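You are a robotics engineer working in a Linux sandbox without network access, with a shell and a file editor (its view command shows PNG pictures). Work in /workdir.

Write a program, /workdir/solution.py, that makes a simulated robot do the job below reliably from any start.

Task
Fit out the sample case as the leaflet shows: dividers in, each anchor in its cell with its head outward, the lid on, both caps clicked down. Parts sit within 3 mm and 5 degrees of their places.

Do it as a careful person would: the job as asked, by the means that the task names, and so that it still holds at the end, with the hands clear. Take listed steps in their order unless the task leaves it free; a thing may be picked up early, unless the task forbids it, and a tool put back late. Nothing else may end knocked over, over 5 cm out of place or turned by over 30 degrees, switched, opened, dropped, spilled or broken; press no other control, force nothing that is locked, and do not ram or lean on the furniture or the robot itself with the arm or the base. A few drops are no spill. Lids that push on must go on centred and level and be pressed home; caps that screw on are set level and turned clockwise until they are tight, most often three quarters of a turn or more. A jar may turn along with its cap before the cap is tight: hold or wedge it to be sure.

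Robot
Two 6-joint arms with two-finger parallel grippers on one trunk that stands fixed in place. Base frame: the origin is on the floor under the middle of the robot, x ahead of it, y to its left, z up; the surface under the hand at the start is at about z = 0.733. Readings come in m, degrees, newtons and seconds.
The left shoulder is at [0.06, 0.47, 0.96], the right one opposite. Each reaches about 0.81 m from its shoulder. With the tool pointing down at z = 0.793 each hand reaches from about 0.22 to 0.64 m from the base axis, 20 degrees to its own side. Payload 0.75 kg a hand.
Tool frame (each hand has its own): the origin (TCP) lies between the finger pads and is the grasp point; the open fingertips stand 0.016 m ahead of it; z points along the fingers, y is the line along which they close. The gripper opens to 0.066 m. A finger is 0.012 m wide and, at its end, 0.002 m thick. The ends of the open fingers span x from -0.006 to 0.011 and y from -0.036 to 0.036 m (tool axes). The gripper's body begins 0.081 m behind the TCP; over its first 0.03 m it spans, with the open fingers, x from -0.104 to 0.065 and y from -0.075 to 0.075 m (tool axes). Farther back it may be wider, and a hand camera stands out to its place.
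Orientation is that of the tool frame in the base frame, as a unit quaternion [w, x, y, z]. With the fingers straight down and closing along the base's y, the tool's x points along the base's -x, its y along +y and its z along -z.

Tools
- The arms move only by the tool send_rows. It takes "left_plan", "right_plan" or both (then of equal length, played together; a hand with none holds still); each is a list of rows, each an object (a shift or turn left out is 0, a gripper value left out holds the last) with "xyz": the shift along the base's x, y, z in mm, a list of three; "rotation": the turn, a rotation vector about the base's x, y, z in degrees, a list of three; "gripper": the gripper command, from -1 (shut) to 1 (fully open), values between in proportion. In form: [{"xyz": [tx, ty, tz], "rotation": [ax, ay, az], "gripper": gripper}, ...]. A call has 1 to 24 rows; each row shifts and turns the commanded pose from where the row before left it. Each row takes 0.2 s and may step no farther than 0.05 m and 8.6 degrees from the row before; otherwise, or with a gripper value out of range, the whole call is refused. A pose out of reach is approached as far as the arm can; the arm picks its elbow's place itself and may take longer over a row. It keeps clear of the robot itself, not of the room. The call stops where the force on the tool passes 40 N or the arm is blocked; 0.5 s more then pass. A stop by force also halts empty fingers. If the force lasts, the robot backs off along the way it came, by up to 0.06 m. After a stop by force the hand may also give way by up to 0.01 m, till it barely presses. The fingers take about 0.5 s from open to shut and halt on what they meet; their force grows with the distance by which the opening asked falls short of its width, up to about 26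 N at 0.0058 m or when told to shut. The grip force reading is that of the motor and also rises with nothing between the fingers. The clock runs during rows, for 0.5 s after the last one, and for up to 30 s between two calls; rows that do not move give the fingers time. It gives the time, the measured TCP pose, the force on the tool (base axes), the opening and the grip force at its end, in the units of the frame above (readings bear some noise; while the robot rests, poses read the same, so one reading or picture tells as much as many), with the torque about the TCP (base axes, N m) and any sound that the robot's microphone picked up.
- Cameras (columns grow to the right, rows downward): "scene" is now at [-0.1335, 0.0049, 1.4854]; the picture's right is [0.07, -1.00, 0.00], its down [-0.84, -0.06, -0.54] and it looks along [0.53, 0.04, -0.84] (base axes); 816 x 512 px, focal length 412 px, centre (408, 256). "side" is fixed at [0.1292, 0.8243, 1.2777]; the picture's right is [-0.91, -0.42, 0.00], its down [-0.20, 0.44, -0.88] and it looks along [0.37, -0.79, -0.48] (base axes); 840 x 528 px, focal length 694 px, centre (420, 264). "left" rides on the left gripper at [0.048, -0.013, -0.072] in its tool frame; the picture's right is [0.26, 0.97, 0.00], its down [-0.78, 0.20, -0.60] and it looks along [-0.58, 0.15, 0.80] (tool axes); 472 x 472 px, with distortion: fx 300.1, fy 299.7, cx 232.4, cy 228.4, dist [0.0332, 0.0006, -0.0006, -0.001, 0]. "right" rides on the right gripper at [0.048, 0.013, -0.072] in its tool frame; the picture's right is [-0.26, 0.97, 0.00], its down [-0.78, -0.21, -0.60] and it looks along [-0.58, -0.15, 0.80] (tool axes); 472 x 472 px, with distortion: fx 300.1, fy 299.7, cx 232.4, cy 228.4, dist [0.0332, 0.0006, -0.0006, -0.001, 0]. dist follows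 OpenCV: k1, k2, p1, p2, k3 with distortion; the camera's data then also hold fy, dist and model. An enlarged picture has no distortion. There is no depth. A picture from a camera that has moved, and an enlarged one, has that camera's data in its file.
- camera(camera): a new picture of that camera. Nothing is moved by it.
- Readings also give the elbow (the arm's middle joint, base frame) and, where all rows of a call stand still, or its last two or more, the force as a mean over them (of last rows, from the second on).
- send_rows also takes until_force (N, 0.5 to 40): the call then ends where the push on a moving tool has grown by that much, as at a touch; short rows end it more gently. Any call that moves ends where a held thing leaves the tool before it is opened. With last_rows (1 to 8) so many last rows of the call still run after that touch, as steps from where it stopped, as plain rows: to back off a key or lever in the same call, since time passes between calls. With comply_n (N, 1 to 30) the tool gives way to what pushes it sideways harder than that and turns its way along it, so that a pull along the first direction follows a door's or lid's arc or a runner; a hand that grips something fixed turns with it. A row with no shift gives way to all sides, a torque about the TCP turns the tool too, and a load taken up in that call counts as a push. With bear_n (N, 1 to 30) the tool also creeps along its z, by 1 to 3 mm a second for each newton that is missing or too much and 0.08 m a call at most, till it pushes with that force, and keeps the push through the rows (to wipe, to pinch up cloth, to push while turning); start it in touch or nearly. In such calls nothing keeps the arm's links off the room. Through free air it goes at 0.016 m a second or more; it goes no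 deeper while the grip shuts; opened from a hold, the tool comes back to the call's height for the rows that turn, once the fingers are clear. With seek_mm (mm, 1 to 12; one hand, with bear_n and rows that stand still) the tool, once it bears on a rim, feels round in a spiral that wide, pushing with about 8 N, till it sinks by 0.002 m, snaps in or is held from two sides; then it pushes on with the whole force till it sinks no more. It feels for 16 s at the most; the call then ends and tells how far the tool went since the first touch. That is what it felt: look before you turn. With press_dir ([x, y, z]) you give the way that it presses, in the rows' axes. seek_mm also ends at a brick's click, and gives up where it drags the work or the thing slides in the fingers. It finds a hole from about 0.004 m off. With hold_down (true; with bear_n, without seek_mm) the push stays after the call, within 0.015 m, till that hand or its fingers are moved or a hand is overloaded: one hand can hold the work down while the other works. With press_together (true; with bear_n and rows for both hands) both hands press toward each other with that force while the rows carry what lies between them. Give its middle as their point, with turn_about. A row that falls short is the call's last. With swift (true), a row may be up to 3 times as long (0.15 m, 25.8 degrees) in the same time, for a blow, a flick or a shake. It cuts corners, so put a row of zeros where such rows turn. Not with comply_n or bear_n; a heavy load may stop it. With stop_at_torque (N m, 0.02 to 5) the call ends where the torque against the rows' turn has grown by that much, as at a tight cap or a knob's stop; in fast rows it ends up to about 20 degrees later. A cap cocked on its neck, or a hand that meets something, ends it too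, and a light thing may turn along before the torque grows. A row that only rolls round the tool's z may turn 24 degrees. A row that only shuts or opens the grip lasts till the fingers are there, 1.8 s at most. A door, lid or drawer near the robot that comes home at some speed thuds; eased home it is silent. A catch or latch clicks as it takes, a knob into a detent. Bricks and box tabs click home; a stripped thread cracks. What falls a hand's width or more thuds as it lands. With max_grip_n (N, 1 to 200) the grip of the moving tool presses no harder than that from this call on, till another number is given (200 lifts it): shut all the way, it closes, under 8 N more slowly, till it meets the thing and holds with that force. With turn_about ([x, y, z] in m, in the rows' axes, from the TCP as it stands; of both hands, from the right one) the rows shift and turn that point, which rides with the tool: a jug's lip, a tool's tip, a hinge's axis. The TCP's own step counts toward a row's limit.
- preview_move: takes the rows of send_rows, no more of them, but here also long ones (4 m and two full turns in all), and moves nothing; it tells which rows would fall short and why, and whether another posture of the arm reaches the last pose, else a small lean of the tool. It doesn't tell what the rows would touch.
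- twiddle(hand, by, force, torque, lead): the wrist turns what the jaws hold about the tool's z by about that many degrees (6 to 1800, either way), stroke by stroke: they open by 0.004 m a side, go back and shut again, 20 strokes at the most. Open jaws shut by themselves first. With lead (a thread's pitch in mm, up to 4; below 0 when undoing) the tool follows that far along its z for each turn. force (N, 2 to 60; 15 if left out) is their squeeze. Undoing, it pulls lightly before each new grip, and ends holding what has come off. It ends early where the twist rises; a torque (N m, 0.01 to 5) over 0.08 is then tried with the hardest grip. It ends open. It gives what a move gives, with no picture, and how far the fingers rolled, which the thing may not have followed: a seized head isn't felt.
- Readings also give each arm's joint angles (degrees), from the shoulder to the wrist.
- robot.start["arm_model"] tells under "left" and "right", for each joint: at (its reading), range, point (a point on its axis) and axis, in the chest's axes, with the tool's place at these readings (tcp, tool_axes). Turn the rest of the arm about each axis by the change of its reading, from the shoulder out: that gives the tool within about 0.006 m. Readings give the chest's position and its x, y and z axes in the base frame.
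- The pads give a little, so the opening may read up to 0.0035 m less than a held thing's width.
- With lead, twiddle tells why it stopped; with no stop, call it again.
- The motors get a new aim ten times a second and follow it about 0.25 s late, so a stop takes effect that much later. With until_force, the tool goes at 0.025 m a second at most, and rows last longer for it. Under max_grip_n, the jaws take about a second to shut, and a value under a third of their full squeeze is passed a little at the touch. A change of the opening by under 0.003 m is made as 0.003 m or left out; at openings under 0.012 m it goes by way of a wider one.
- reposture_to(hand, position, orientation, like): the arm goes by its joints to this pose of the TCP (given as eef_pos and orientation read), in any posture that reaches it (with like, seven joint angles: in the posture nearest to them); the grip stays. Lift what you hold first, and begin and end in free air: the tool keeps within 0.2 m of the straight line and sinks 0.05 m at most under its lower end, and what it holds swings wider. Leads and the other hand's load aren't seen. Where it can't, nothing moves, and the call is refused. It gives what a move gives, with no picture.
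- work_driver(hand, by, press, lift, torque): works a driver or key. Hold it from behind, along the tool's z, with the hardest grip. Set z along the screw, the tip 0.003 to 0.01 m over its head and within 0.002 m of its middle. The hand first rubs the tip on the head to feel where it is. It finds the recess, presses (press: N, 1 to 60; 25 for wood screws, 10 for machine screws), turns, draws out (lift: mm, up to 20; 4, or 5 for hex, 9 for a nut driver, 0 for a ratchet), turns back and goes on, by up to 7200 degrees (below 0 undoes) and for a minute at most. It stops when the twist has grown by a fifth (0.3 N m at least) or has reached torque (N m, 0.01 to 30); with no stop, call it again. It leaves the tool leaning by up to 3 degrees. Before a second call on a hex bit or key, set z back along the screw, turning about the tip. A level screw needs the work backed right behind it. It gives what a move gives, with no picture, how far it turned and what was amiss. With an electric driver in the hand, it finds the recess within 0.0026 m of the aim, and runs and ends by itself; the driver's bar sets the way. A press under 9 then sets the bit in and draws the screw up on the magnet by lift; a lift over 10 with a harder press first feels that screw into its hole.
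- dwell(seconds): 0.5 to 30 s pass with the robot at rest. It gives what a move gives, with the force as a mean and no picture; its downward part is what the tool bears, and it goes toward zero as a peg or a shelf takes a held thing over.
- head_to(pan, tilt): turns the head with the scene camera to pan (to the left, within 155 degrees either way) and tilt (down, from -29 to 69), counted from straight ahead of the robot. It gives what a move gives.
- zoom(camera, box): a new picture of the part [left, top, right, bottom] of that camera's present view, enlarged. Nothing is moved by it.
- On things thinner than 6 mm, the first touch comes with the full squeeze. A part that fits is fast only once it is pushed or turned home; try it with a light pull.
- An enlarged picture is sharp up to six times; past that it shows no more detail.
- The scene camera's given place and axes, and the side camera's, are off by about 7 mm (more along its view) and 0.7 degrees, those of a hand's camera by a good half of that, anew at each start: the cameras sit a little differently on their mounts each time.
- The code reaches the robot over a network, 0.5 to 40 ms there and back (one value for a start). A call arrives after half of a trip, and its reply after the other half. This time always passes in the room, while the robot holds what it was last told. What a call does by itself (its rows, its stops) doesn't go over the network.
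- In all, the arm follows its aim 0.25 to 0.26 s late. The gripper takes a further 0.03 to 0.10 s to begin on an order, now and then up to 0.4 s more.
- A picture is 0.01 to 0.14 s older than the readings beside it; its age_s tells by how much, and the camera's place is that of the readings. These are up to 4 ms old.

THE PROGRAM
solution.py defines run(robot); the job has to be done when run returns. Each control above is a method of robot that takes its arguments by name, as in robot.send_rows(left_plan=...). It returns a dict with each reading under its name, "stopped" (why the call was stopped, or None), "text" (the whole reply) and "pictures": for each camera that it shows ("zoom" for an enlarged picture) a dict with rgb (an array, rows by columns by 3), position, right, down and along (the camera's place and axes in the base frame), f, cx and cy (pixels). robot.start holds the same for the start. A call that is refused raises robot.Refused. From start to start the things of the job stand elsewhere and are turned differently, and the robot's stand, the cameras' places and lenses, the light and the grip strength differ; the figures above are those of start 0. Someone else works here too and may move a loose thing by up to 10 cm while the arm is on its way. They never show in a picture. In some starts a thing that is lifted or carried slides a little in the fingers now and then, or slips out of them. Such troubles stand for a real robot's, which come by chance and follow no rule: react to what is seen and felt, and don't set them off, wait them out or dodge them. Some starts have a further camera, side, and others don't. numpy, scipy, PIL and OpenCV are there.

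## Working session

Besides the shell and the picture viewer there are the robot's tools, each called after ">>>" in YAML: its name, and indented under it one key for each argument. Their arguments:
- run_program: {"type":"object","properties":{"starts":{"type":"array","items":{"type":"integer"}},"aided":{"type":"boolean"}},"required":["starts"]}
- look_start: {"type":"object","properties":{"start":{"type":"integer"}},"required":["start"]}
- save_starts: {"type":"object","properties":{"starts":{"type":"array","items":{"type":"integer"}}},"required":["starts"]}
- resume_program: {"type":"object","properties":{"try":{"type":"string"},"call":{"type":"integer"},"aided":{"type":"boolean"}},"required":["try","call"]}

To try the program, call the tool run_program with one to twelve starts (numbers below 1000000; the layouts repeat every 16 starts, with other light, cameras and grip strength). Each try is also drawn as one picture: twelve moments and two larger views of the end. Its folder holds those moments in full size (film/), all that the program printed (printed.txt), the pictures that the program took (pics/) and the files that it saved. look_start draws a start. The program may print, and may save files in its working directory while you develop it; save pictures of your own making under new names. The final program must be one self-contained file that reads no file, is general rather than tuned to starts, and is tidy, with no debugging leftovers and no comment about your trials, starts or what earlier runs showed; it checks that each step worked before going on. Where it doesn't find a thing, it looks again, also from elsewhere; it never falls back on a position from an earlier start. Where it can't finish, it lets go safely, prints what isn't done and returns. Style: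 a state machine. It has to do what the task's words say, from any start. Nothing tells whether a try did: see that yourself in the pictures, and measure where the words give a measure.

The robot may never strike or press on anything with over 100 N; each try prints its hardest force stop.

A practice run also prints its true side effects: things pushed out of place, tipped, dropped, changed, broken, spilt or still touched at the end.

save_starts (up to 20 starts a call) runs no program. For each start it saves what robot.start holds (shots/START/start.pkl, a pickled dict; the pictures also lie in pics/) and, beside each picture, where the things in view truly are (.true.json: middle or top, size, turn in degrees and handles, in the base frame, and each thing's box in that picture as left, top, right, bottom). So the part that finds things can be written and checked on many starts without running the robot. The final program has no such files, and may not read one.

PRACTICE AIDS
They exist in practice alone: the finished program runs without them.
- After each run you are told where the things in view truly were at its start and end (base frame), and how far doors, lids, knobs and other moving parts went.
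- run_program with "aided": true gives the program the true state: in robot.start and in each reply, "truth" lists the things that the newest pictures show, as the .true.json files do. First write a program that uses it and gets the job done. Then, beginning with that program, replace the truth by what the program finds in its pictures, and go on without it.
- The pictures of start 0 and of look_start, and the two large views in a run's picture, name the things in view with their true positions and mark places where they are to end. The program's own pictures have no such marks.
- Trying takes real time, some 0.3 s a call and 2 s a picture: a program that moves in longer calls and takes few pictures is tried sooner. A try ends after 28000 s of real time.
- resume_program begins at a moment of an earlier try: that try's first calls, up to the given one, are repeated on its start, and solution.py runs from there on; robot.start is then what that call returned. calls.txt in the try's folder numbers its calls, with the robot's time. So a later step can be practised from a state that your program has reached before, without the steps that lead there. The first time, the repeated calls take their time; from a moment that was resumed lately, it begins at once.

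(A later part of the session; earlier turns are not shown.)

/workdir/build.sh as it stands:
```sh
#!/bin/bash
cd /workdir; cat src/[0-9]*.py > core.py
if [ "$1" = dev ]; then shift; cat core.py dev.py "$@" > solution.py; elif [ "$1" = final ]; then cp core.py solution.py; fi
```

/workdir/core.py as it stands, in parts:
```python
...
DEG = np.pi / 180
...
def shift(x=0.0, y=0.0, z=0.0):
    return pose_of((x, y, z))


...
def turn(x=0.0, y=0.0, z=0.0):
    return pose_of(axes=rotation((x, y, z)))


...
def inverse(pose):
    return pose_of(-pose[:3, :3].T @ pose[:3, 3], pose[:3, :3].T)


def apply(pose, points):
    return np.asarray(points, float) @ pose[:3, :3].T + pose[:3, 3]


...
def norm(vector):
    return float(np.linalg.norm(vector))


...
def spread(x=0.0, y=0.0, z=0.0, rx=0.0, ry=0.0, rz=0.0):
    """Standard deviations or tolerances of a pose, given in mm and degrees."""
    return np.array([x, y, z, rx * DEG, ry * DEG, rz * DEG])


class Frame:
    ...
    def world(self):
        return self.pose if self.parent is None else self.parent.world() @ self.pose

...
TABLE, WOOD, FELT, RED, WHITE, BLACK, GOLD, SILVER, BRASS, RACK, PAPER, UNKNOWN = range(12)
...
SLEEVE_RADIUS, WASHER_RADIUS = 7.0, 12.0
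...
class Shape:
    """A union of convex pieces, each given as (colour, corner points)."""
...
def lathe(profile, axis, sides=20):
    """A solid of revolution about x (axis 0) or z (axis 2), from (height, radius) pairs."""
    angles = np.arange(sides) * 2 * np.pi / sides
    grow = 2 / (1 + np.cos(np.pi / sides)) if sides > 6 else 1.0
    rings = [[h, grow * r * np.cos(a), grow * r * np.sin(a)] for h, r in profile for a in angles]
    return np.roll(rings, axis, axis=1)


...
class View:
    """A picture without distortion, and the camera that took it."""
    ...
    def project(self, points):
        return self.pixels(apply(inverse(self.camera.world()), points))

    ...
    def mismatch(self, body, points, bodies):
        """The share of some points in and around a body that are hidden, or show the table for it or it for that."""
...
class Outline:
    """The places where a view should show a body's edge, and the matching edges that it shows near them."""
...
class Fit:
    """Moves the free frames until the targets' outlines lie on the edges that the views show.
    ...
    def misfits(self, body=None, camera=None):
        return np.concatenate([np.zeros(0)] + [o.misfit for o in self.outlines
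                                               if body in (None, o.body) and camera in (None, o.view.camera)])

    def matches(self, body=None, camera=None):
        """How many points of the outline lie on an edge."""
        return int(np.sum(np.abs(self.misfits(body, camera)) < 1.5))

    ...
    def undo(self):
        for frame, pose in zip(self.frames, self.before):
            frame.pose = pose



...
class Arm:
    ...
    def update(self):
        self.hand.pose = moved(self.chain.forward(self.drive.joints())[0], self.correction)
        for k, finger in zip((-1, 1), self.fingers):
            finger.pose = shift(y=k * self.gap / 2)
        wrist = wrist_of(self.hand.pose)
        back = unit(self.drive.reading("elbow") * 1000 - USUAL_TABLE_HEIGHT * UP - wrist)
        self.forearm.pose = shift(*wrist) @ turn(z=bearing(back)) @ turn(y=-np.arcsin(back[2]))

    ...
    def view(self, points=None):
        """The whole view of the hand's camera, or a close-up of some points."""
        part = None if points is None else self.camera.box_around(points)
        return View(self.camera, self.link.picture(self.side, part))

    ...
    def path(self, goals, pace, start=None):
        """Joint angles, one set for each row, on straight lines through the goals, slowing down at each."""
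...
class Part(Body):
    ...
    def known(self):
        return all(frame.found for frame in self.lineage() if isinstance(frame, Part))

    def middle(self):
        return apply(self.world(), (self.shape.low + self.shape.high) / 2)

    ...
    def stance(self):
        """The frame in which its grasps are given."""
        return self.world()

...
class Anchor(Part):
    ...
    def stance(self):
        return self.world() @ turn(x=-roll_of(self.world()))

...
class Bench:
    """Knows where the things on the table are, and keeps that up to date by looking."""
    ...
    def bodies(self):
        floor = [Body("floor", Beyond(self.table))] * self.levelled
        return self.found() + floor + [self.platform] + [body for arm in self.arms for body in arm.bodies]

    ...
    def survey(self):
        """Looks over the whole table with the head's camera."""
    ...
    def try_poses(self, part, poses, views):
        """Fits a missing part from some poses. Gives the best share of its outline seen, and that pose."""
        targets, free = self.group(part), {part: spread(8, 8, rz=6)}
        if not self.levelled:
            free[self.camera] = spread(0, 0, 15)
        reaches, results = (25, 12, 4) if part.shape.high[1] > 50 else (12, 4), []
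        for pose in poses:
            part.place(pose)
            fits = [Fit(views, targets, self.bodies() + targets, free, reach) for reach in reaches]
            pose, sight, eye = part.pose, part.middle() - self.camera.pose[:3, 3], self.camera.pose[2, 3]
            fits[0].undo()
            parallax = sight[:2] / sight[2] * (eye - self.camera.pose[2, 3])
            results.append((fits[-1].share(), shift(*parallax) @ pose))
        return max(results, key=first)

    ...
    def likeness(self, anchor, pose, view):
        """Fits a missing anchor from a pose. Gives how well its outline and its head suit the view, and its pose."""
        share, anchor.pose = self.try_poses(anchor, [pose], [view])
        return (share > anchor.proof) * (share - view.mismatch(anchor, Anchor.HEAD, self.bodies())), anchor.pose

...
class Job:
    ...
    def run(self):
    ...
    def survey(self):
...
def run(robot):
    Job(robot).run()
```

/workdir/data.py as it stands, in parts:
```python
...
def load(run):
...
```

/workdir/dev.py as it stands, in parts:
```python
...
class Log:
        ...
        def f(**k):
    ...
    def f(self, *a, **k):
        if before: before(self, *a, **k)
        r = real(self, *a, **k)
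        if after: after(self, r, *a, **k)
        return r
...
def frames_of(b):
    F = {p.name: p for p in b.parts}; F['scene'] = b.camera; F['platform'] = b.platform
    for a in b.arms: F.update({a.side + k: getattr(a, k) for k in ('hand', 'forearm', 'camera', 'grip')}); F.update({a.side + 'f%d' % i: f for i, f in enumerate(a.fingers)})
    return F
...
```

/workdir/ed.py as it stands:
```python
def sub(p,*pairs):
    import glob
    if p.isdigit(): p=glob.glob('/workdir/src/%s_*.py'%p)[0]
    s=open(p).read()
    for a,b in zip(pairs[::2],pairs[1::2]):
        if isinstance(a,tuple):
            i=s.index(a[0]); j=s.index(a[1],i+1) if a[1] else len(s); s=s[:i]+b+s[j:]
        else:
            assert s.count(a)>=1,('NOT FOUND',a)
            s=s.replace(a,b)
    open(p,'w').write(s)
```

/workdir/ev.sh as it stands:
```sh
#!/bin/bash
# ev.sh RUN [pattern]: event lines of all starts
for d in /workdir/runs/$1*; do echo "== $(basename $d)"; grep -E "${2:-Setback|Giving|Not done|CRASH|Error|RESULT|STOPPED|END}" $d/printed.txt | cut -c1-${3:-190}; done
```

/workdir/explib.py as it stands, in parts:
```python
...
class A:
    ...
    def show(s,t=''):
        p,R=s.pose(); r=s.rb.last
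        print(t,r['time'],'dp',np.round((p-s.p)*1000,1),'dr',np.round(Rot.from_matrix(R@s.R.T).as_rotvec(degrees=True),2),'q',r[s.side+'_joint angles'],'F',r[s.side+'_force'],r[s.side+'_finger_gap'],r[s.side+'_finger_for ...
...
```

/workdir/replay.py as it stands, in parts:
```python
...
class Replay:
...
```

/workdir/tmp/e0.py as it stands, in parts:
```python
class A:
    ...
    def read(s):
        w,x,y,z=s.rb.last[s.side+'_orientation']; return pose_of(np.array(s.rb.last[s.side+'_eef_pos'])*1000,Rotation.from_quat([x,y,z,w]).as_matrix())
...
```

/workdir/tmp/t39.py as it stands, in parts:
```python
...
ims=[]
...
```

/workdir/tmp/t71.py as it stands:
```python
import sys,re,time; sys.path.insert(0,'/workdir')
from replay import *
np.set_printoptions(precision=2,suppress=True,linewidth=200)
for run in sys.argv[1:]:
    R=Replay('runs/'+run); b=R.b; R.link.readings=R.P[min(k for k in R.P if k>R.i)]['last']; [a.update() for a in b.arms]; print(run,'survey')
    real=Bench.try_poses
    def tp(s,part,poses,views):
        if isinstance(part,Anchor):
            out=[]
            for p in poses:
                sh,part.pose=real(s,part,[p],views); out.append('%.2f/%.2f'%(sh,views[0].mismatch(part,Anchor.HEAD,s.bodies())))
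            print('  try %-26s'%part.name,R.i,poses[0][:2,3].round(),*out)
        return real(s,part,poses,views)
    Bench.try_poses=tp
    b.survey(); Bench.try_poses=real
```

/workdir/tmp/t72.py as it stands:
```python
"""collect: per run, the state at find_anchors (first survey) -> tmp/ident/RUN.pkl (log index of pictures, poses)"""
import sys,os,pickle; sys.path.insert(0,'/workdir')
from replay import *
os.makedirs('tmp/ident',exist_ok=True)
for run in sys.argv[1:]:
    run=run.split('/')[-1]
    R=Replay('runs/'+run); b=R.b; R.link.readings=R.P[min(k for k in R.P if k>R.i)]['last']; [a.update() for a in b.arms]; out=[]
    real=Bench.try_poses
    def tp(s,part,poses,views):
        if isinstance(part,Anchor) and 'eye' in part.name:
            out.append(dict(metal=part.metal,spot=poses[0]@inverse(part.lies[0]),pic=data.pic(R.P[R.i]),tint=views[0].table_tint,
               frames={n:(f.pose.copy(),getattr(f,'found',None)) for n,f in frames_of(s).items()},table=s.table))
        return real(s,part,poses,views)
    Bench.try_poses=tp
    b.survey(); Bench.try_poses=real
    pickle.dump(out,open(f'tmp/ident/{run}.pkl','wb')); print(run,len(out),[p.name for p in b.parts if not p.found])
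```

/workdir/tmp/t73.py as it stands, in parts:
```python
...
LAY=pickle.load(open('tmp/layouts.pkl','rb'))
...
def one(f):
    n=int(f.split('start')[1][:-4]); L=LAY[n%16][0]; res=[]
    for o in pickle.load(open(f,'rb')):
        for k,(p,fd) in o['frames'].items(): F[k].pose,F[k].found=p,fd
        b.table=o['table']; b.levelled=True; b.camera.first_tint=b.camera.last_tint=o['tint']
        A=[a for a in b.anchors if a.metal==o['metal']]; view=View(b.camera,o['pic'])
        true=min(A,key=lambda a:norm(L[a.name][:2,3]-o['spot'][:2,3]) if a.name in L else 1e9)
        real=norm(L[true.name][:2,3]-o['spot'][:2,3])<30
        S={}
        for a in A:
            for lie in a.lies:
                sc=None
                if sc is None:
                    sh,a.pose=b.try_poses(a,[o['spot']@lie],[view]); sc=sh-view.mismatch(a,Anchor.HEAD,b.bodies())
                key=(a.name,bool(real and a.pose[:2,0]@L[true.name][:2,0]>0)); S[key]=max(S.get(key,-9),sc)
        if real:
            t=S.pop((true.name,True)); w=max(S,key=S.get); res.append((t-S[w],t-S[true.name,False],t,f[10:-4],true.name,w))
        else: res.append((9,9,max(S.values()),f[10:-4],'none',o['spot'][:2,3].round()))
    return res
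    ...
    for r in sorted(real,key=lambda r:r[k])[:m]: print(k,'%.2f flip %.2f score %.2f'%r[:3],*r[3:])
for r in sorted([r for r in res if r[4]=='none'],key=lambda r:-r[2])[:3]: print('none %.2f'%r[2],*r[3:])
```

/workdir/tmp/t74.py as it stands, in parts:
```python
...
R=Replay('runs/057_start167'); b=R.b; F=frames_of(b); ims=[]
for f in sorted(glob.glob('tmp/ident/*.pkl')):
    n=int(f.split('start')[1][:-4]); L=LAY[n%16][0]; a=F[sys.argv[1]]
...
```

```bash
cd /workdir && cat > tmp/t79.py <<'E'
import sys,re,time; sys.path.insert(0,'/workdir')
from replay import *
np.set_printoptions(precision=0,suppress=True,linewidth=200)
R=Replay('runs/'+sys.argv[1]); last=None
for i,S in sorted(R.snaps.items()):
    p,par,found,_=S['frames'][sys.argv[2]]
    if last is None or norm(p[:3,3]-last[0])>8 or found!=last[1]: print(i,S['what'][:3],p[:3,3],found,par); last=p[:3,3],found
E
./py tmp/t79.py 058_start191 "silver eye anchor" | head; ./py tmp/t71.py 058_start191 | grep -E 'silver (e)|survey'; ls runs/058_start191 | grep -E 'o06[6-9]' | tr '\n' ' '
```

```text
8 ('survey',) [0. 0. 0.] False None
38 ('look', 'left', None) [642. 707.  11.] True None
690 ('survey',) [636. 715.  11.] True None
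776 ('survey',) [637. 706.  11.] True None
058_start191 survey
  try silver eye anchor          21 [562. 252.] 0.63/0.39
  try silver eye anchor          21 [562. 252.] 0.52/0.50
  try silver eye anchor          21 [562. 252.] 0.57/0.54
  try silver eye anchor          21 [562. 252.] 0.64/0.01
  try silver eye anchor          21 [562. 252.] 0.65/0.01
  try silver eye anchor          21 [562. 252.] 0.48/0.60
  try silver eye anchor          22 [318. 295.] 0.42/0.55
  try silver eye anchor          22 [318. 295.] 0.69/0.40
  try silver eye anchor          22 [318. 295.] 0.41/0.59
  try silver eye anchor          22 [318. 295.] 0.66/0.01
  try silver eye anchor          22 [318. 295.] 0.52/0.00
  try silver eye anchor          22 [318. 295.] 0.65/0.44
  try silver eye anchor          23 [368. 442.] 0.42/0.55
  try silver eye anchor          23 [368. 442.] 0.58/0.58
  try silver eye anchor          23 [368. 442.] 0.46/0.58
  try silver eye anchor          23 [368. 442.] 0.47/0.05
  try silver eye anchor          23 [368. 442.] 0.44/0.06
  try silver eye anchor          23 [368. 442.] 0.46/0.55
  try silver eye anchor          24 [490. 265.] 0.31/0.52
  try silver eye anchor          24 [490. 265.] 0.77/0.26
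  try silver eye anchor          24 [490. 265.] 0.36/0.50
  try silver eye anchor          24 [490. 265.] 0.67/0.55
  try silver eye anchor          24 [490. 265.] 0.45/0.00
  try silver eye anchor          24 [490. 265.] 0.77/0.33
  try silver eye anchor          25 [430. 438.] 0.90/0.07
  try silver eye anchor          25 [430. 438.] 0.31/0.55
  try silver eye anchor          25 [430. 438.] 0.70/0.23
  try silver eye anchor          25 [430. 438.] 0.51/0.01
  try silver eye anchor          25 [430. 438.] 0.41/0.44
  try silver eye anchor          25 [430. 438.] 0.33/0.60
  try silver eye anchor          26 [642. 705.] 0.00/0.26
  try silver eye anchor          26 [642. 705.] 0.72/0.21
  try silver eye anchor          26 [642. 705.] 0.00/0.05
  try silver eye anchor          26 [642. 705.] 0.86/0.33
  try silver eye anchor          26 [642. 705.] 0.00/0.31
  try silver eye anchor          26 [642. 705.] 0.92/0.05
o0661.jpg o0666.jpg 
```

```bash
cd /workdir && cat > tmp/e1.py <<'E'
from ed import sub
sub('30','''        local = apply(inverse(self.camera.world()) @ body.world(), points)
        pixels, own''','''        local = apply(inverse(self.camera.world()), points)
        pixels, own''')
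sub('80','''        return (share > anchor.proof) * (share - view.mismatch(anchor, Anchor.HEAD, self.bodies())), anchor.pose
''','''        mismatch = view.mismatch(anchor, apply(anchor.stance(), Anchor.HEAD), self.bodies())
        return (share > anchor.proof) * (share - mismatch), anchor.pose
''')
E
PYTHONPATH=. ./py tmp/e1.py; ./build.sh; sed -i "s/view.mismatch(a,Anchor.HEAD,/view.mismatch(a,apply(a.stance(),Anchor.HEAD),/" tmp/t73.py tmp/t74.py; sed -i "s/mismatch(part,Anchor.HEAD,/mismatch(part,apply(part.stance(),Anchor.HEAD),/" tmp/t71.py
sed -i "s/if isinstance(part,Anchor) and 'eye' in part.name:/if isinstance(part,Anchor) and 'eye' in part.name and (not out or out[-1]['i']!=R.i):/; s/out.append(dict(metal/out.append(dict(i=R.i,metal/" tmp/t72.py
(./py tmp/t72.py runs/058_start18[1-6] & ./py tmp/t72.py runs/058_start1{87,88,89,90,91,92}; wait) | grep -v '12 \[\]'; ./py tmp/t73.py; ./py pics.py 058_start191 2 1 25 26
```

```text
058_start192 12 ['silver eye anchor']
200 median [0.25 0.53 0.86]
0 -0.62 flip -0.37 score 0.19 058_start185 silver eye anchor ('silver hook anchor', False)
0 0.00 flip 0.32 score 0.70 058_start184 silver stud anchor ('silver dome anchor', True)
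0 0.09 flip 0.44 score 0.78 057_start167 silver stud anchor ('silver dome anchor', True)
0 0.10 flip 0.42 score 0.76 058_start183 silver stud anchor ('silver countersunk anchor', False)
0 0.13 flip 0.37 score 0.79 058_start191 silver stud anchor ('silver dome anchor', True)
0 0.16 flip 0.49 score 0.85 058_start189 silver dome anchor ('silver stud anchor', True)
0 0.16 flip 0.43 score 0.78 057_start175 silver stud anchor ('silver dome anchor', True)
0 0.16 flip 0.50 score 0.84 058_start186 silver stud anchor ('silver dome anchor', True)
1 -0.62 flip -0.37 score 0.19 058_start185 silver eye anchor ('silver hook anchor', False)
1 0.22 flip 0.22 score 0.88 057_start169 gold countersunk anchor ('gold countersunk anchor', False)
1 0.24 flip 0.24 score 0.90 057_start178 gold countersunk anchor ('gold countersunk anchor', False)
1 0.29 flip 0.29 score 0.95 058_start186 gold countersunk anchor ('gold countersunk anchor', False)
2 -0.62 flip -0.37 score 0.19 058_start185 silver eye anchor ('silver hook anchor', False)
2 0.00 flip 0.32 score 0.70 058_start184 silver stud anchor ('silver dome anchor', True)
2 0.23 flip 0.61 score 0.72 057_start179 silver hook anchor ('silver eye anchor', True)
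none 0.97 058_start188 none [570. 422.]
none 0.96 058_start188 none [512. 380.]
none 0.95 058_start185 none [710. 410.]
```

View /workdir/tmp/m.png

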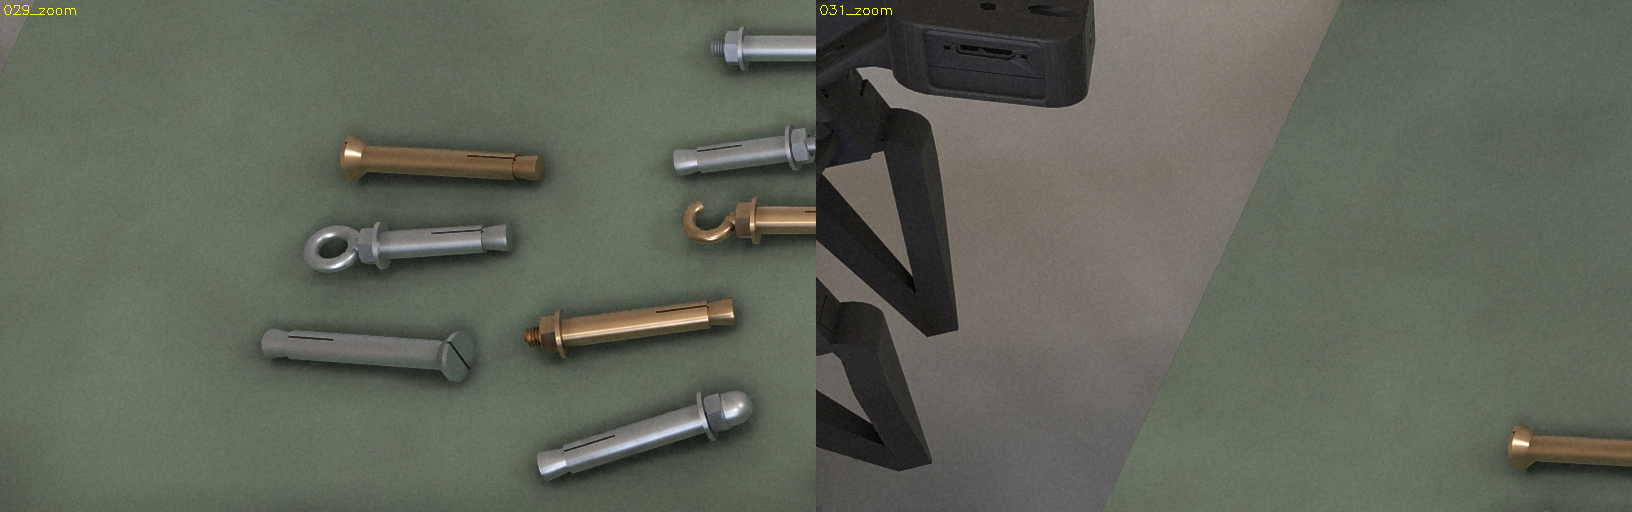

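```bash
cd /workdir && cat > tmp/e2.py <<'E'
s=open('tmp/t73.py').read()
s=s.replace("L=LAY[n%16][0]; res=[]","res=[]; log=pickle.load(open('runs/'+f[10:-4]+'/log.pkl','rb')); L={t['name']:shift(*np.array(t['centre'])*1000)@turn(z=t['yaw']*DEG) for e in log[:28] for t in e[2].get('truth') or []}")
s=s.replace("[:3]: print('none","[:6]: print('none")
open('tmp/t73.py','w').write(s)
s=open('tmp/t74.py').read()
s=s.replace("L=LAY[n%16][0];","log=pickle.load(open('runs/'+f[10:-4]+'/log.pkl','rb')); L={t['name']:shift(*np.array(t['centre'])*1000)@turn(z=t['yaw']*DEG) for e in log[:28] for t in e[2].get('truth') or []};")
s=s.replace("sorted(glob.glob('tmp/ident/*.pkl'))","[glob.glob(f'tmp/ident/*{k}.pkl')[0] for k in sys.argv[2:]]")
open('tmp/t74.py','w').write(s)
E
./py tmp/e2.py; ./py tmp/t73.py; ./py tmp/t74.py "silver stud anchor" 184 167 183; grep -E 'SURVEY|SEARCH' runs/058_start192/printed.txt | head -5 | cut -c1-120
```

```text
239 median [0.25 0.53 0.86]
0 0.00 flip 0.32 score 0.70 058_start184 silver stud anchor ('silver dome anchor', True)
0 0.09 flip 0.44 score 0.78 057_start167 silver stud anchor ('silver dome anchor', True)
0 0.10 flip 0.42 score 0.76 058_start183 silver stud anchor ('silver countersunk anchor', False)
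0 0.13 flip 0.37 score 0.79 058_start191 silver stud anchor ('silver dome anchor', True)
0 0.16 flip 0.49 score 0.85 058_start189 silver dome anchor ('silver stud anchor', True)
0 0.16 flip 0.43 score 0.78 057_start175 silver stud anchor ('silver dome anchor', True)
0 0.16 flip 0.50 score 0.84 058_start186 silver stud anchor ('silver dome anchor', True)
0 0.16 flip 0.38 score 0.82 058_start192 silver stud anchor ('silver dome anchor', True)
1 0.22 flip 0.22 score 0.88 057_start169 gold countersunk anchor ('gold countersunk anchor', False)
1 0.24 flip 0.24 score 0.90 057_start178 gold countersunk anchor ('gold countersunk anchor', False)
1 0.29 flip 0.29 score 0.93 058_start185 gold countersunk anchor ('gold countersunk anchor', False)
1 0.29 flip 0.29 score 0.95 058_start186 gold countersunk anchor ('gold countersunk anchor', False)
2 0.00 flip 0.32 score 0.70 058_start184 silver stud anchor ('silver dome anchor', True)
2 0.23 flip 0.61 score 0.72 057_start179 silver hook anchor ('silver eye anchor', True)
2 0.21 flip 0.53 score 0.73 057_start180 silver hook anchor ('silver eye anchor', True)
none 0.83 058_start191 none [642. 705.]
none 0.65 058_start186 none [ 920. -228.]
none 0.53 057_start177 none [632. 682.]
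none 0.48 057_start175 none [635. 712.]
none 0.47 058_start183 none [ 920. -300.]
none 0.46 058_start188 none [895. -68.]
  26   14 SURVEY missing ['silver eye anchor'] case [501. -71.] -91 False -92.0
  85  144 SURVEY missing [] case [501. -71.] -91 True -92.0
 220  353 SURVEY missing [] case [501. -71.] -91 True -92.0
 280  426 SURVEY missing [] case [351.  31.] -91 True -92.0
```

View /workdir/tmp/m.png

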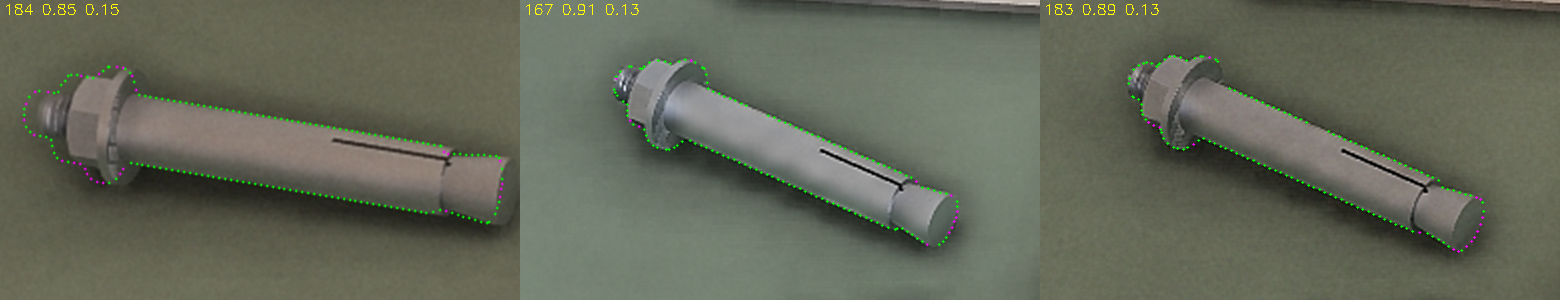

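```bash
cd /workdir && cat > tmp/e1.py <<'E'
from ed import sub
sub('20','''    pieces = [(metal, solid) for solid in solids]
    if metal == SILVER and head == "countersunk":  # its flat face is a mirror
        pieces.append((UNKNOWN, lathe([(at + 1.9, WASHER_RADIUS - 0.3), (at + 2.05, WASHER_RADIUS - 0.3)], 0)))
    return Shape(pieces)
''','''    flat_ends = [(tail, SLEEVE_RADIUS)] + [(at + 2, WASHER_RADIUS)] * (head == "countersunk")
    mirrors = [lathe([(x - 0.05, r - 0.3), (x + 0.05, r - 0.3)], 0) for x, r in flat_ends if metal == SILVER]
    return Shape([(metal, solid) for solid in solids] + [(UNKNOWN, mirror) for mirror in mirrors])
''')
E
PYTHONPATH=. ./py tmp/e1.py; ./build.sh; cat > tmp/t80.py <<'E'
import sys,os,pickle,glob; sys.path.insert(0,'/workdir')
from replay import *
np.set_printoptions(precision=0,suppress=True,linewidth=200)
R=Replay('runs/057_start167'); b=R.b; F=frames_of(b); ims=[]
for k in sys.argv[1:]:
    o=pickle.load(open(glob.glob(f'tmp/ident/*{k}.pkl')[0],'rb'))[-1]
    for n,(p,fd) in o['frames'].items(): F[n].pose,F[n].found=p,fd
    b.table=o['table']; b.levelled=True; b.camera.first_tint=b.camera.last_tint=o['tint']; view=View(b.camera,o['pic'])
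    sc,pose,a=max(((*b.likeness(a,o['spot']@l,view),a) for a in b.anchors if a.metal==o['metal'] for l in a.lies),key=first); a.pose=pose
    fit=Fit([view],[a],b.bodies()+[a],{a:spread(8,8,rz=6)},4); im=o['pic']['rgb'][...,::-1].copy()
    for p in view.project(apply(a.world(),a.shape.points)): cv2.circle(im,tuple(np.int32(p)),0,(255,255,0),-1)
    for ol in fit.outlines:
        for p,m in zip(view.project(apply(a.world(),ol.points)),ol.misfit): cv2.circle(im,tuple(np.int32(p)),1,(0,255,0) if abs(m)<1.5 else (255,0,255),-1)
    print(k,a.name,'%.2f'%sc,fit.matches(),len(fit.misfits()),Outline(view,a,[a],4).count)
    ims.append(cv2.getRectSubPix(im,(380,300),tuple(map(float,view.project(a.middle())))))
cv2.imwrite('tmp/m.png',np.hstack(ims))
E
./py tmp/t80.py 191 186 177 188
```

```text
191 silver countersunk anchor 0.83 8 8 93
186 silver countersunk anchor 0.65 34 51 132
177 silver dome anchor 0.49 14 19 123
188 silver countersunk anchor 0.46 28 35 67
```

View /workdir/tmp/m.png

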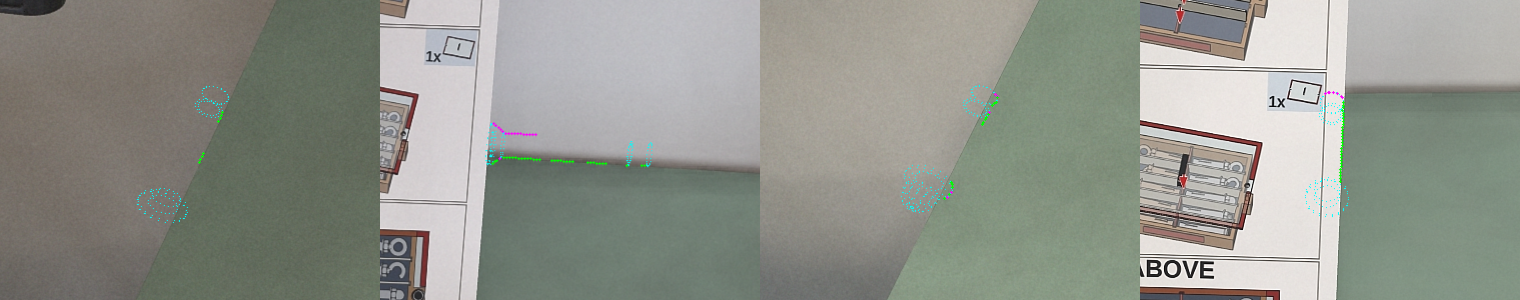

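```bash
cd /workdir && cat > tmp/e1.py <<'E'
from ed import sub
sub('80','''        """Fits a missing part from some poses. Gives the best share of its outline seen, and that pose."""
''','''        """Fits a missing part from some poses. Gives the best share of its outline seen, and that pose.

        Only a little of the outline is excused for being hidden, or any straight edge could pass for the part.
        """
''','''            fits[0].undo()
            parallax''','''            whole = sum(Outline(view, body, targets, 1).count for view in views for body in targets)
            share = min(fits[-1].share(), fits[-1].matches() / (0.7 * whole + 1))
            fits[0].undo()
            parallax''','results.append((fits[-1].share(), shift(*parallax) @ pose))','results.append((share, shift(*parallax) @ pose))')
E
PYTHONPATH=. ./py tmp/e1.py; ./build.sh; cat > tmp/t81.py <<'E'
"""first surveys: best share per non-anchor part"""
import sys,os,pickle,glob; sys.path.insert(0,'/workdir')
from replay import *
from multiprocessing import Pool
real=Bench.try_poses
def one(run):
    R=Replay(run); b=R.b; R.link.readings=R.P[min(k for k in R.P if k>R.i)]['last']; [a.update() for a in b.arms]; out=collections.defaultdict(list)
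    def tp(s,part,poses,views):
        r=real(s,part,poses,views)
        if not isinstance(part,Anchor): out[part.name[:4]].append('%.2f'%r[0])
        return r
    Bench.try_poses=tp; b.survey()
    return run[-3:]+' '+' '.join(k+' '+'/'.join(v) for k,v in out.items())+str([p.name for p in b.parts if not p.found])
print(*Pool(2).map(one,sys.argv[1:]),sep='\n')
E
./py tmp/t81.py runs/05[78]_*; 
```

```text
167 case 0.86 rack 0.93/0.94 lid 0.85 leaf 0.76 firs 1.00 seco 1.00[]
169 case 0.97 rack 0.93/0.93 lid 0.86 leaf 0.88 firs 1.00 seco 1.00[]
171 case 0.98 rack 0.98/0.98 lid 0.95 leaf 0.99 firs 1.00 seco 1.00[]
172 case 0.97 rack 0.95/0.95 lid 0.70 leaf 0.67/0.65/0.59/0.01/0.00/0.04 firs 1.00 seco 1.00[]
173 case 0.98 rack 0.97/0.98 lid 0.87 leaf 0.95 firs 1.00 seco 1.00[]
174 case 0.91 rack 0.97/0.97 lid 0.66/0.20/0.34/0.21/0.17/0.16 leaf 0.62/0.59/0.46/0.08/0.01/0.03 firs 1.00 seco 1.00[]
175 case 0.96 rack 0.98/0.98 lid 0.91 leaf 0.97 firs 1.00 seco 1.00[]
176 case 0.97 rack 0.95/0.95 lid 0.86 leaf 0.73 firs 1.00 seco 1.00[]
177 case 0.93 rack 0.91/0.91 lid 0.94 leaf 0.99 firs 1.00 seco 1.00[]
178 case 0.94 rack 0.90/0.90 lid 0.74 leaf 0.93 firs 1.00 seco 1.00[]
179 case 0.96 rack 0.98/0.98 lid 0.83 leaf 0.90 firs 1.00 seco 1.00[]
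180 case 0.97 rack 0.95/0.95 lid 0.83 leaf 0.98 firs 1.00 seco 1.00[]
181 case 0.97 rack 0.98/0.98 lid 0.79 leaf 0.69/0.62/0.64/0.00/0.00/0.52 firs 1.00 seco 1.00[]
182 case 0.97 rack 0.91/0.91 lid 0.76 leaf 0.87 firs 1.00 seco 1.00[]
183 case 0.86 rack 0.91/0.91 lid 0.81 leaf 0.75 firs 1.00 seco 1.00[]
184 case 0.96 rack 0.95/0.95 lid 0.99 leaf 0.90 firs 1.00 seco 1.00[]
185 case 0.97 rack 0.97/0.97 lid 0.87 leaf 0.96 firs 1.00 seco 1.00[]
186 case 0.96 rack 0.97/0.97 lid 0.95 leaf 0.93 firs 1.00 seco 1.00[]
187 case 0.98 rack 0.96/0.96 lid 0.95 leaf 0.99 firs 1.00 seco 1.00[]
188 case 0.88 rack 0.93/0.93 lid 0.85 leaf 0.81 firs 1.00 seco 1.00[]
189 case 0.96 rack 0.97/0.97 lid 0.90 leaf 0.96 firs 1.00 seco 1.00[]
190 case 0.94 rack 0.98/0.98 lid 0.84 leaf 0.98 firs 1.00 seco 1.00[]
191 case 0.93 rack 0.98/0.98 lid 0.90 leaf 0.87 firs 1.00 seco 1.00[]
192 case 0.87 rack 0.95/0.95 lid 0.77 leaf 0.95 firs 0.95 seco 1.00['silver eye anchor']
```

```bash
cd /workdir && ./py tmp/t73.py
```

```text
239 median [0.25 0.52 0.87]
0 0.10 flip 0.47 score 0.83 057_start167 silver stud anchor ('silver dome anchor', True)
0 0.13 flip 0.13 score 0.43 057_start169 silver countersunk anchor ('silver countersunk anchor', False)
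0 0.13 flip 0.37 score 0.79 058_start191 silver stud anchor ('silver dome anchor', True)
0 0.13 flip 0.48 score 0.83 058_start183 silver stud anchor ('silver dome anchor', True)
0 0.14 flip 0.42 score 0.77 057_start175 silver stud anchor ('silver dome anchor', True)
0 0.15 flip 0.49 score 0.85 058_start189 silver dome anchor ('silver stud anchor', True)
0 0.15 flip 0.40 score 0.84 058_start190 silver stud anchor ('silver dome anchor', True)
0 0.15 flip 0.42 score 0.79 057_start172 silver stud anchor ('silver dome anchor', True)
1 0.13 flip 0.13 score 0.43 057_start169 silver countersunk anchor ('silver countersunk anchor', False)
1 0.22 flip 0.22 score 0.88 057_start169 gold countersunk anchor ('gold countersunk anchor', False)
1 0.24 flip 0.24 score 0.90 057_start178 gold countersunk anchor ('gold countersunk anchor', False)
1 0.29 flip 0.29 score 0.93 058_start185 gold countersunk anchor ('gold countersunk anchor', False)
2 0.13 flip 0.13 score 0.43 057_start169 silver countersunk anchor ('silver countersunk anchor', False)
2 0.22 flip 0.59 score 0.72 057_start179 silver hook anchor ('silver eye anchor', True)
2 0.22 flip 0.54 score 0.76 057_start180 silver hook anchor ('silver eye anchor', True)
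none 0.42 058_start185 none [738. -78.]
none 0.39 057_start179 none [ 922. -565.]
none 0.35 058_start186 none [ 920. -228.]
none 0.34 058_start190 none [920. 180.]
none 0.31 058_start192 none [ 720. -200.]
none 0.24 058_start188 none [895. -68.]
```

```bash
cd /workdir && ./py tmp/t80.py 185 179 190 192; cp tmp/m.png tmp/a.png; ./py tmp/t74.py "silver countersunk anchor" 169 185; ./py -c "
import cv2,numpy as np
a,b=cv2.imread('tmp/a.png'),cv2.imread('tmp/m.png'); cv2.imwrite('tmp/m.png',np.vstack([a,b[:,:a.shape[1]]]))"
```

```text
185 silver eye anchor 0.00 100 225 234
179 silver eye anchor 0.00 46 149 148
190 silver eye anchor -0.00 38 171 189
192 silver hook anchor 0.83 190 211 211
```

View /workdir/tmp/m.png

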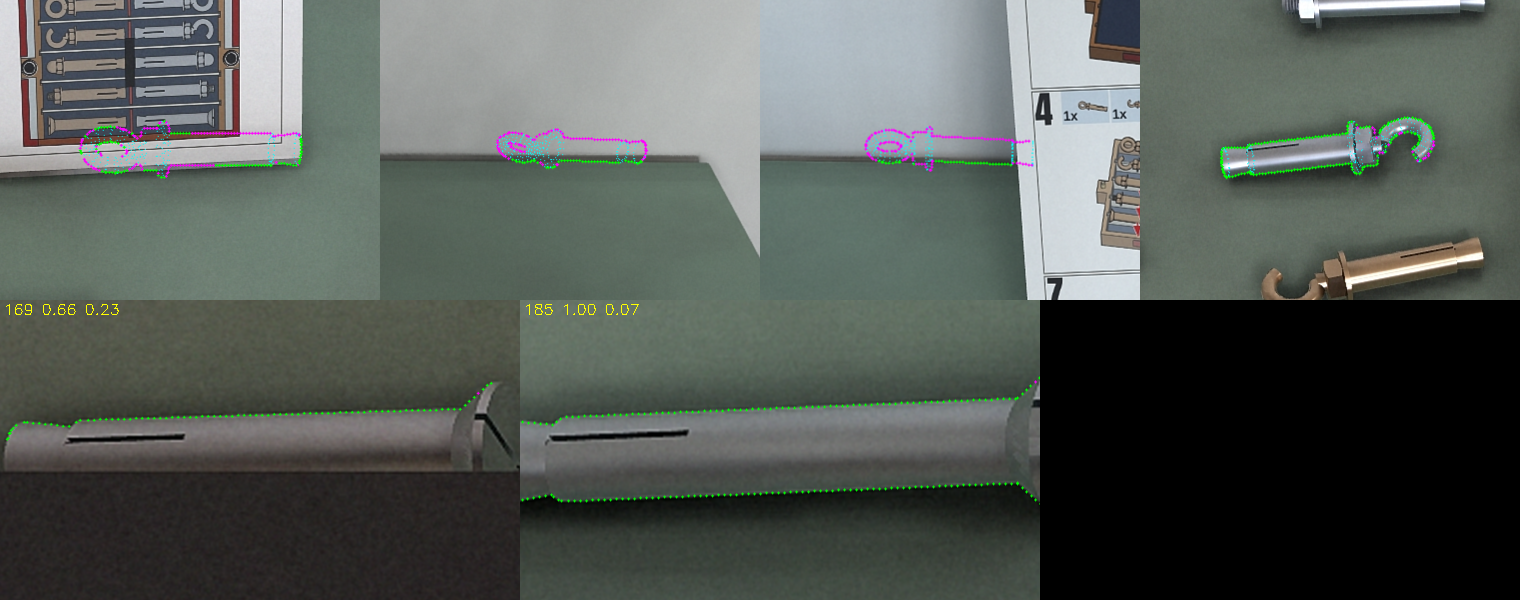

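```bash
cd /workdir && cat > tmp/e1.py <<'E'
from ed import sub
sub('80','len(anchors) + 1, Anchor.turns)','len(anchors) + 3, Anchor.turns)','''            anchors[column].pose, anchors[column].found = poses[row, column], scores[row, column] > 0.3
''','''            anchor = anchors[column]
            anchor.pose, anchor.found = poses[row, column], scores[row, column] > anchor.proof - 0.1
''')
sub('90','''        """Looks for a part with the hands' cameras, into the corners that the head's camera can't see."""
''','''        """Looks for a part with the hands' cameras, into the corners that the head's camera can't see.

        After a search in vain, a little less of the part has to show.
        """
''','''        return self.place_case if self.part.known() else self.survey
''','''        if self.part.known():
            return self.place_case
        self.part.proof -= 0.07
        return self.survey
''')
E
PYTHONPATH=. ./py tmp/e1.py; ./build.sh; for s in 183 185 182; do ./ev.sh 058_start$s 'ROLLED|INSPECT|TRUE|out of reach' 150 | tail -12 | grep -v 'TRUE' ; done; grep -B8 'out of reach' runs/058_start182/printed.txt | cut -c1-150 | head -12; grep -h -A1 'SEATED lid' runs/058_*/printed.txt | grep SEATED | cut -c1-80; grep -c 'pressed 5' runs/058_*/printed.txt | tr '\n' ' ' | sed 's/runs.058_start//g; s/.printed.txt//g'
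```

```text
1087 1475 ROLLED gold dome anchor right 3.5 [-0.8 -3. ] [ 1.1 -2.3 -0.2] -> [-0.7  2.7] [ 0.5  2.8 -0.2]
1094 1494 INSPECT x [ 1.  -0.4 -0.8  0.2 -0.   0.  -0.2 -0.5  0.1 -0.2] y [-1.1 -0.8  2.6 -0.5  0.6 -0.1 -0.2  0.6 -0.8  0. ] not seated ['lid', 'firs
1118 1539 ROLLED gold dome anchor right 3.5 [-0.8  2.6] [ 0.5  2.8 -0.2] -> [-1.1  0.5] [ 1.4  0.7 -0.2]
1125 1558 INSPECT x [ 1.  -0.4 -1.   0.3 -0.   0.1 -0.2 -0.5  0.  -0.2] y [-1.  -0.6  0.3 -0.5  0.6 -0.1 -0.1  0.6 -0.8  0. ] not seated ['lid', 'firs
1178 1638 INSPECT x [ 0.8 -0.5 -1.   0.2  0.1  0.1 -0.2 -0.5  0.2 -0.1] y [-0.9 -0.5  0.4 -0.3  0.7  0.  -0.1  0.7 -0.7  0.2] not seated ['first cap',
1278 1770 INSPECT x [ 0.9 -0.7 -1.1  0.4  3.1 -0.2 -0.4 -0.5  0.6  0.4] y [-0.9 -0.5  0.4 -0.4  0.6 -0.  -0.1  0.7 -0.8  0.2] not seated ['second cap'
1355 1881 INSPECT x [ 0.8 -0.7 -1.1  0.3  3.5 -0.1 -0.4 -0.7  0.5  0.3] y [-0.8 -0.3  0.5 -0.3  0.5  0.   0.1  0.7 -0.7  0.2] not seated [] [ 0.6 -0.7
 885 1198 INSPECT x [ 0.9 -0.4 -0.1  0.  -0.6 -0.3  0.7 -0.4 -0.3 -0.1] y [ 0.7  0.7 -0.5  0.9  1.3 -0.2  2.1  1.8 -1.9  0.4] not seated ['lid', 'firs
 919 1258 ROLLED silver hook anchor right 3.5 [0.7 2.1] [1.  2.1 0.7] -> [0.6 0.4] [ 0.9  0.1 -0.3]
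 926 1277 INSPECT x [ 0.8 -0.4 -0.1  0.  -0.6 -0.2  0.6 -0.3 -0.3 -0.1] y [ 0.8  0.5 -0.5  0.8  1.3 -0.3  0.5  1.7 -2.   0.2] not seated ['lid', 'firs
 953 1327 ROLLED silver stud anchor right 3.5 [-0.3 -2. ] [-0.4 -1.9 -0.1] -> [-0.3 -0.1] [-0.3  0.1 -0.1]
 960 1346 INSPECT x [ 0.7 -0.5 -0.1  0.  -0.6 -0.   0.7 -0.3 -0.4 -0.1] y [ 0.8  0.5 -0.5  0.8  1.2 -0.4  0.4  1.6 -0.1  0. ] not seated ['lid', 'firs
1016 1444 INSPECT x [ 0.7 -0.6 -0.2  0.  -0.5 -0.1  0.7 -0.4 -0.4 -0.1] y [ 0.7  0.4 -0.6  0.8  1.1 -0.6  0.4  1.5 -0.  -0. ] not seated ['first cap',
1160 1644 INSPECT x [-0.1 -1.  -0.8 -0.1 -0.4 -1.2  0.3 -0.5 -0.4 -0.2] y [1.3 1.  0.1 1.4 1.7 0.1 1.1 2.3 0.6 0.6] not seated [] [ 0.3 -0.6  0.   0.3
 921 1266 ROLLED gold eye anchor left 3.5 [ 0.1 -2.2] [-0.1 -2.9  0.9] -> [-0.3  3.7] [0.4 3.1 0.9]
 949 1308 ROLLED gold countersunk anchor left 3.5 [0.2 3. ] [-0.8  2.6  0.4] -> [0.3 0.6] [-0.9  0.6  0.4]
 954 1316 INSPECT x [-0.3 -0.2 -0.1 -0.5  0.4 -0.2 -0.1  0.6  0.3  0.4] y [ 4.1  0.8 -0.1  0.4  0.6 -1.4  0.4  0.1 -0.9  0.2] not seated ['lid', 'firs
 979 1359 ROLLED gold eye anchor left 3.5 [-0.3  4.1] [0.4 3.1 0.9] -> [-0.6 -0.8] [ 0.  -0.9 -0.1]
 985 1372 INSPECT x [-0.4 -0.3 -0.1 -0.5  0.3 -0.2 -0.2  0.6  0.3  0.6] y [-0.6  0.8 -0.1  0.3  0.6 -1.5  0.3  0.1 -0.9  0.2] not seated ['lid', 'firs
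1034 1452 INSPECT x [-0.6 -0.3 -0.2 -0.5  0.3 -0.3 -0.5  0.5  0.2  0.3] y [-0.9  0.7 -0.3  0.3  0.5 -1.6  0.2 -0.  -1.   0. ] not seated ['first cap',
1193 1660 INSPECT x [-0.7 -0.4 -0.4 -0.6  0.1 -0.2 -0.4  0.6  0.3  0.4] y [-0.9  0.6 -0.3  0.3  0.5 -1.7  0.2 -0.  -1.   0. ] not seated [] [ 0.2  0. 
 683  928   go [462. 246.  21.] miss [ 0.  -0.2  1.2  0.1 -0.1  0. ]
 684  930   go [462. 246.  21.] miss [ 0.6 -1.1  1.1 -0.3 -0.3  0.1]
 686  930 look l silver hook anchor 0.88 0.93 0.00 0.90 0.78 0.00 dh [-0.1  0.  -0.  -0.  -0.   0.1]
 687  932   go [462. 246.  21.] miss [ 0.4 -1.   0.8  0.1 -0.1 -0.3]
 688  933   go [462. 246.  21.] miss [-0.9  0.1 -0.5 -0.2 -0.   0. ]
 690  933 look l silver hook anchor 0.88 0.93 0.00 0.92 0.74 0.00 dh [ 0.2 -0.2  0.1 -0.1 -0.   0.1]
 691  935   gap 0 -> 13.2 32.7
 692  937   go [462. 247.  46.] miss [ 0.  -0.2  0.3  0.2  0.3 -0.4]
Setback: the left arm stopped: out of reach.
 953 1273 SEATED lid [-0.3 -0.3  0.  -0.3 -0.4 -0. ] true None roll 0
1027 1436 SEATED lid [-0.  -0.1  0.  -0.  -0.5 -0. ] true None roll 0
1171 1623 SEATED lid [-0.6  0.3  0.  -0.6  0.6 -0. ] true None roll 0
 926 1264 SEATED lid [-0.8  0.6 -0.  -0.8  0.3  0. ] true None roll 0
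1009 1425 SEATED lid [ 0.3  0.9 -0.   0.3  0.6  0. ] true None roll -0
1015 1377 SEATED lid [ 0.1 -0.   0.   0.1 -0.9 -0. ] true None roll 0
 982 1327 SEATED lid [ 0.6  0.9  0.   0.6  0.7 -0. ] true None roll 0
 960 1289 SEATED lid [ 0.5 -0.7  0.   0.5 -0.1 -0. ] true None roll 0
1054 1453 SEATED lid [-0.2  0.2  0.  -0.2  0.3 -0. ] true None roll 0
1044 1414 SEATED lid [ 0.4  0.3  0.   0.4  0.6 -0. ] true None roll 0
1194 1732 SEATED lid [-0.  -0.4  0.  -0.   0.4 -0. ] true None roll 0
181:1 182:2 183:0 184:2 185:1 186:1 187:0 188:1 189:1 190:0 191:2 192:1 
```

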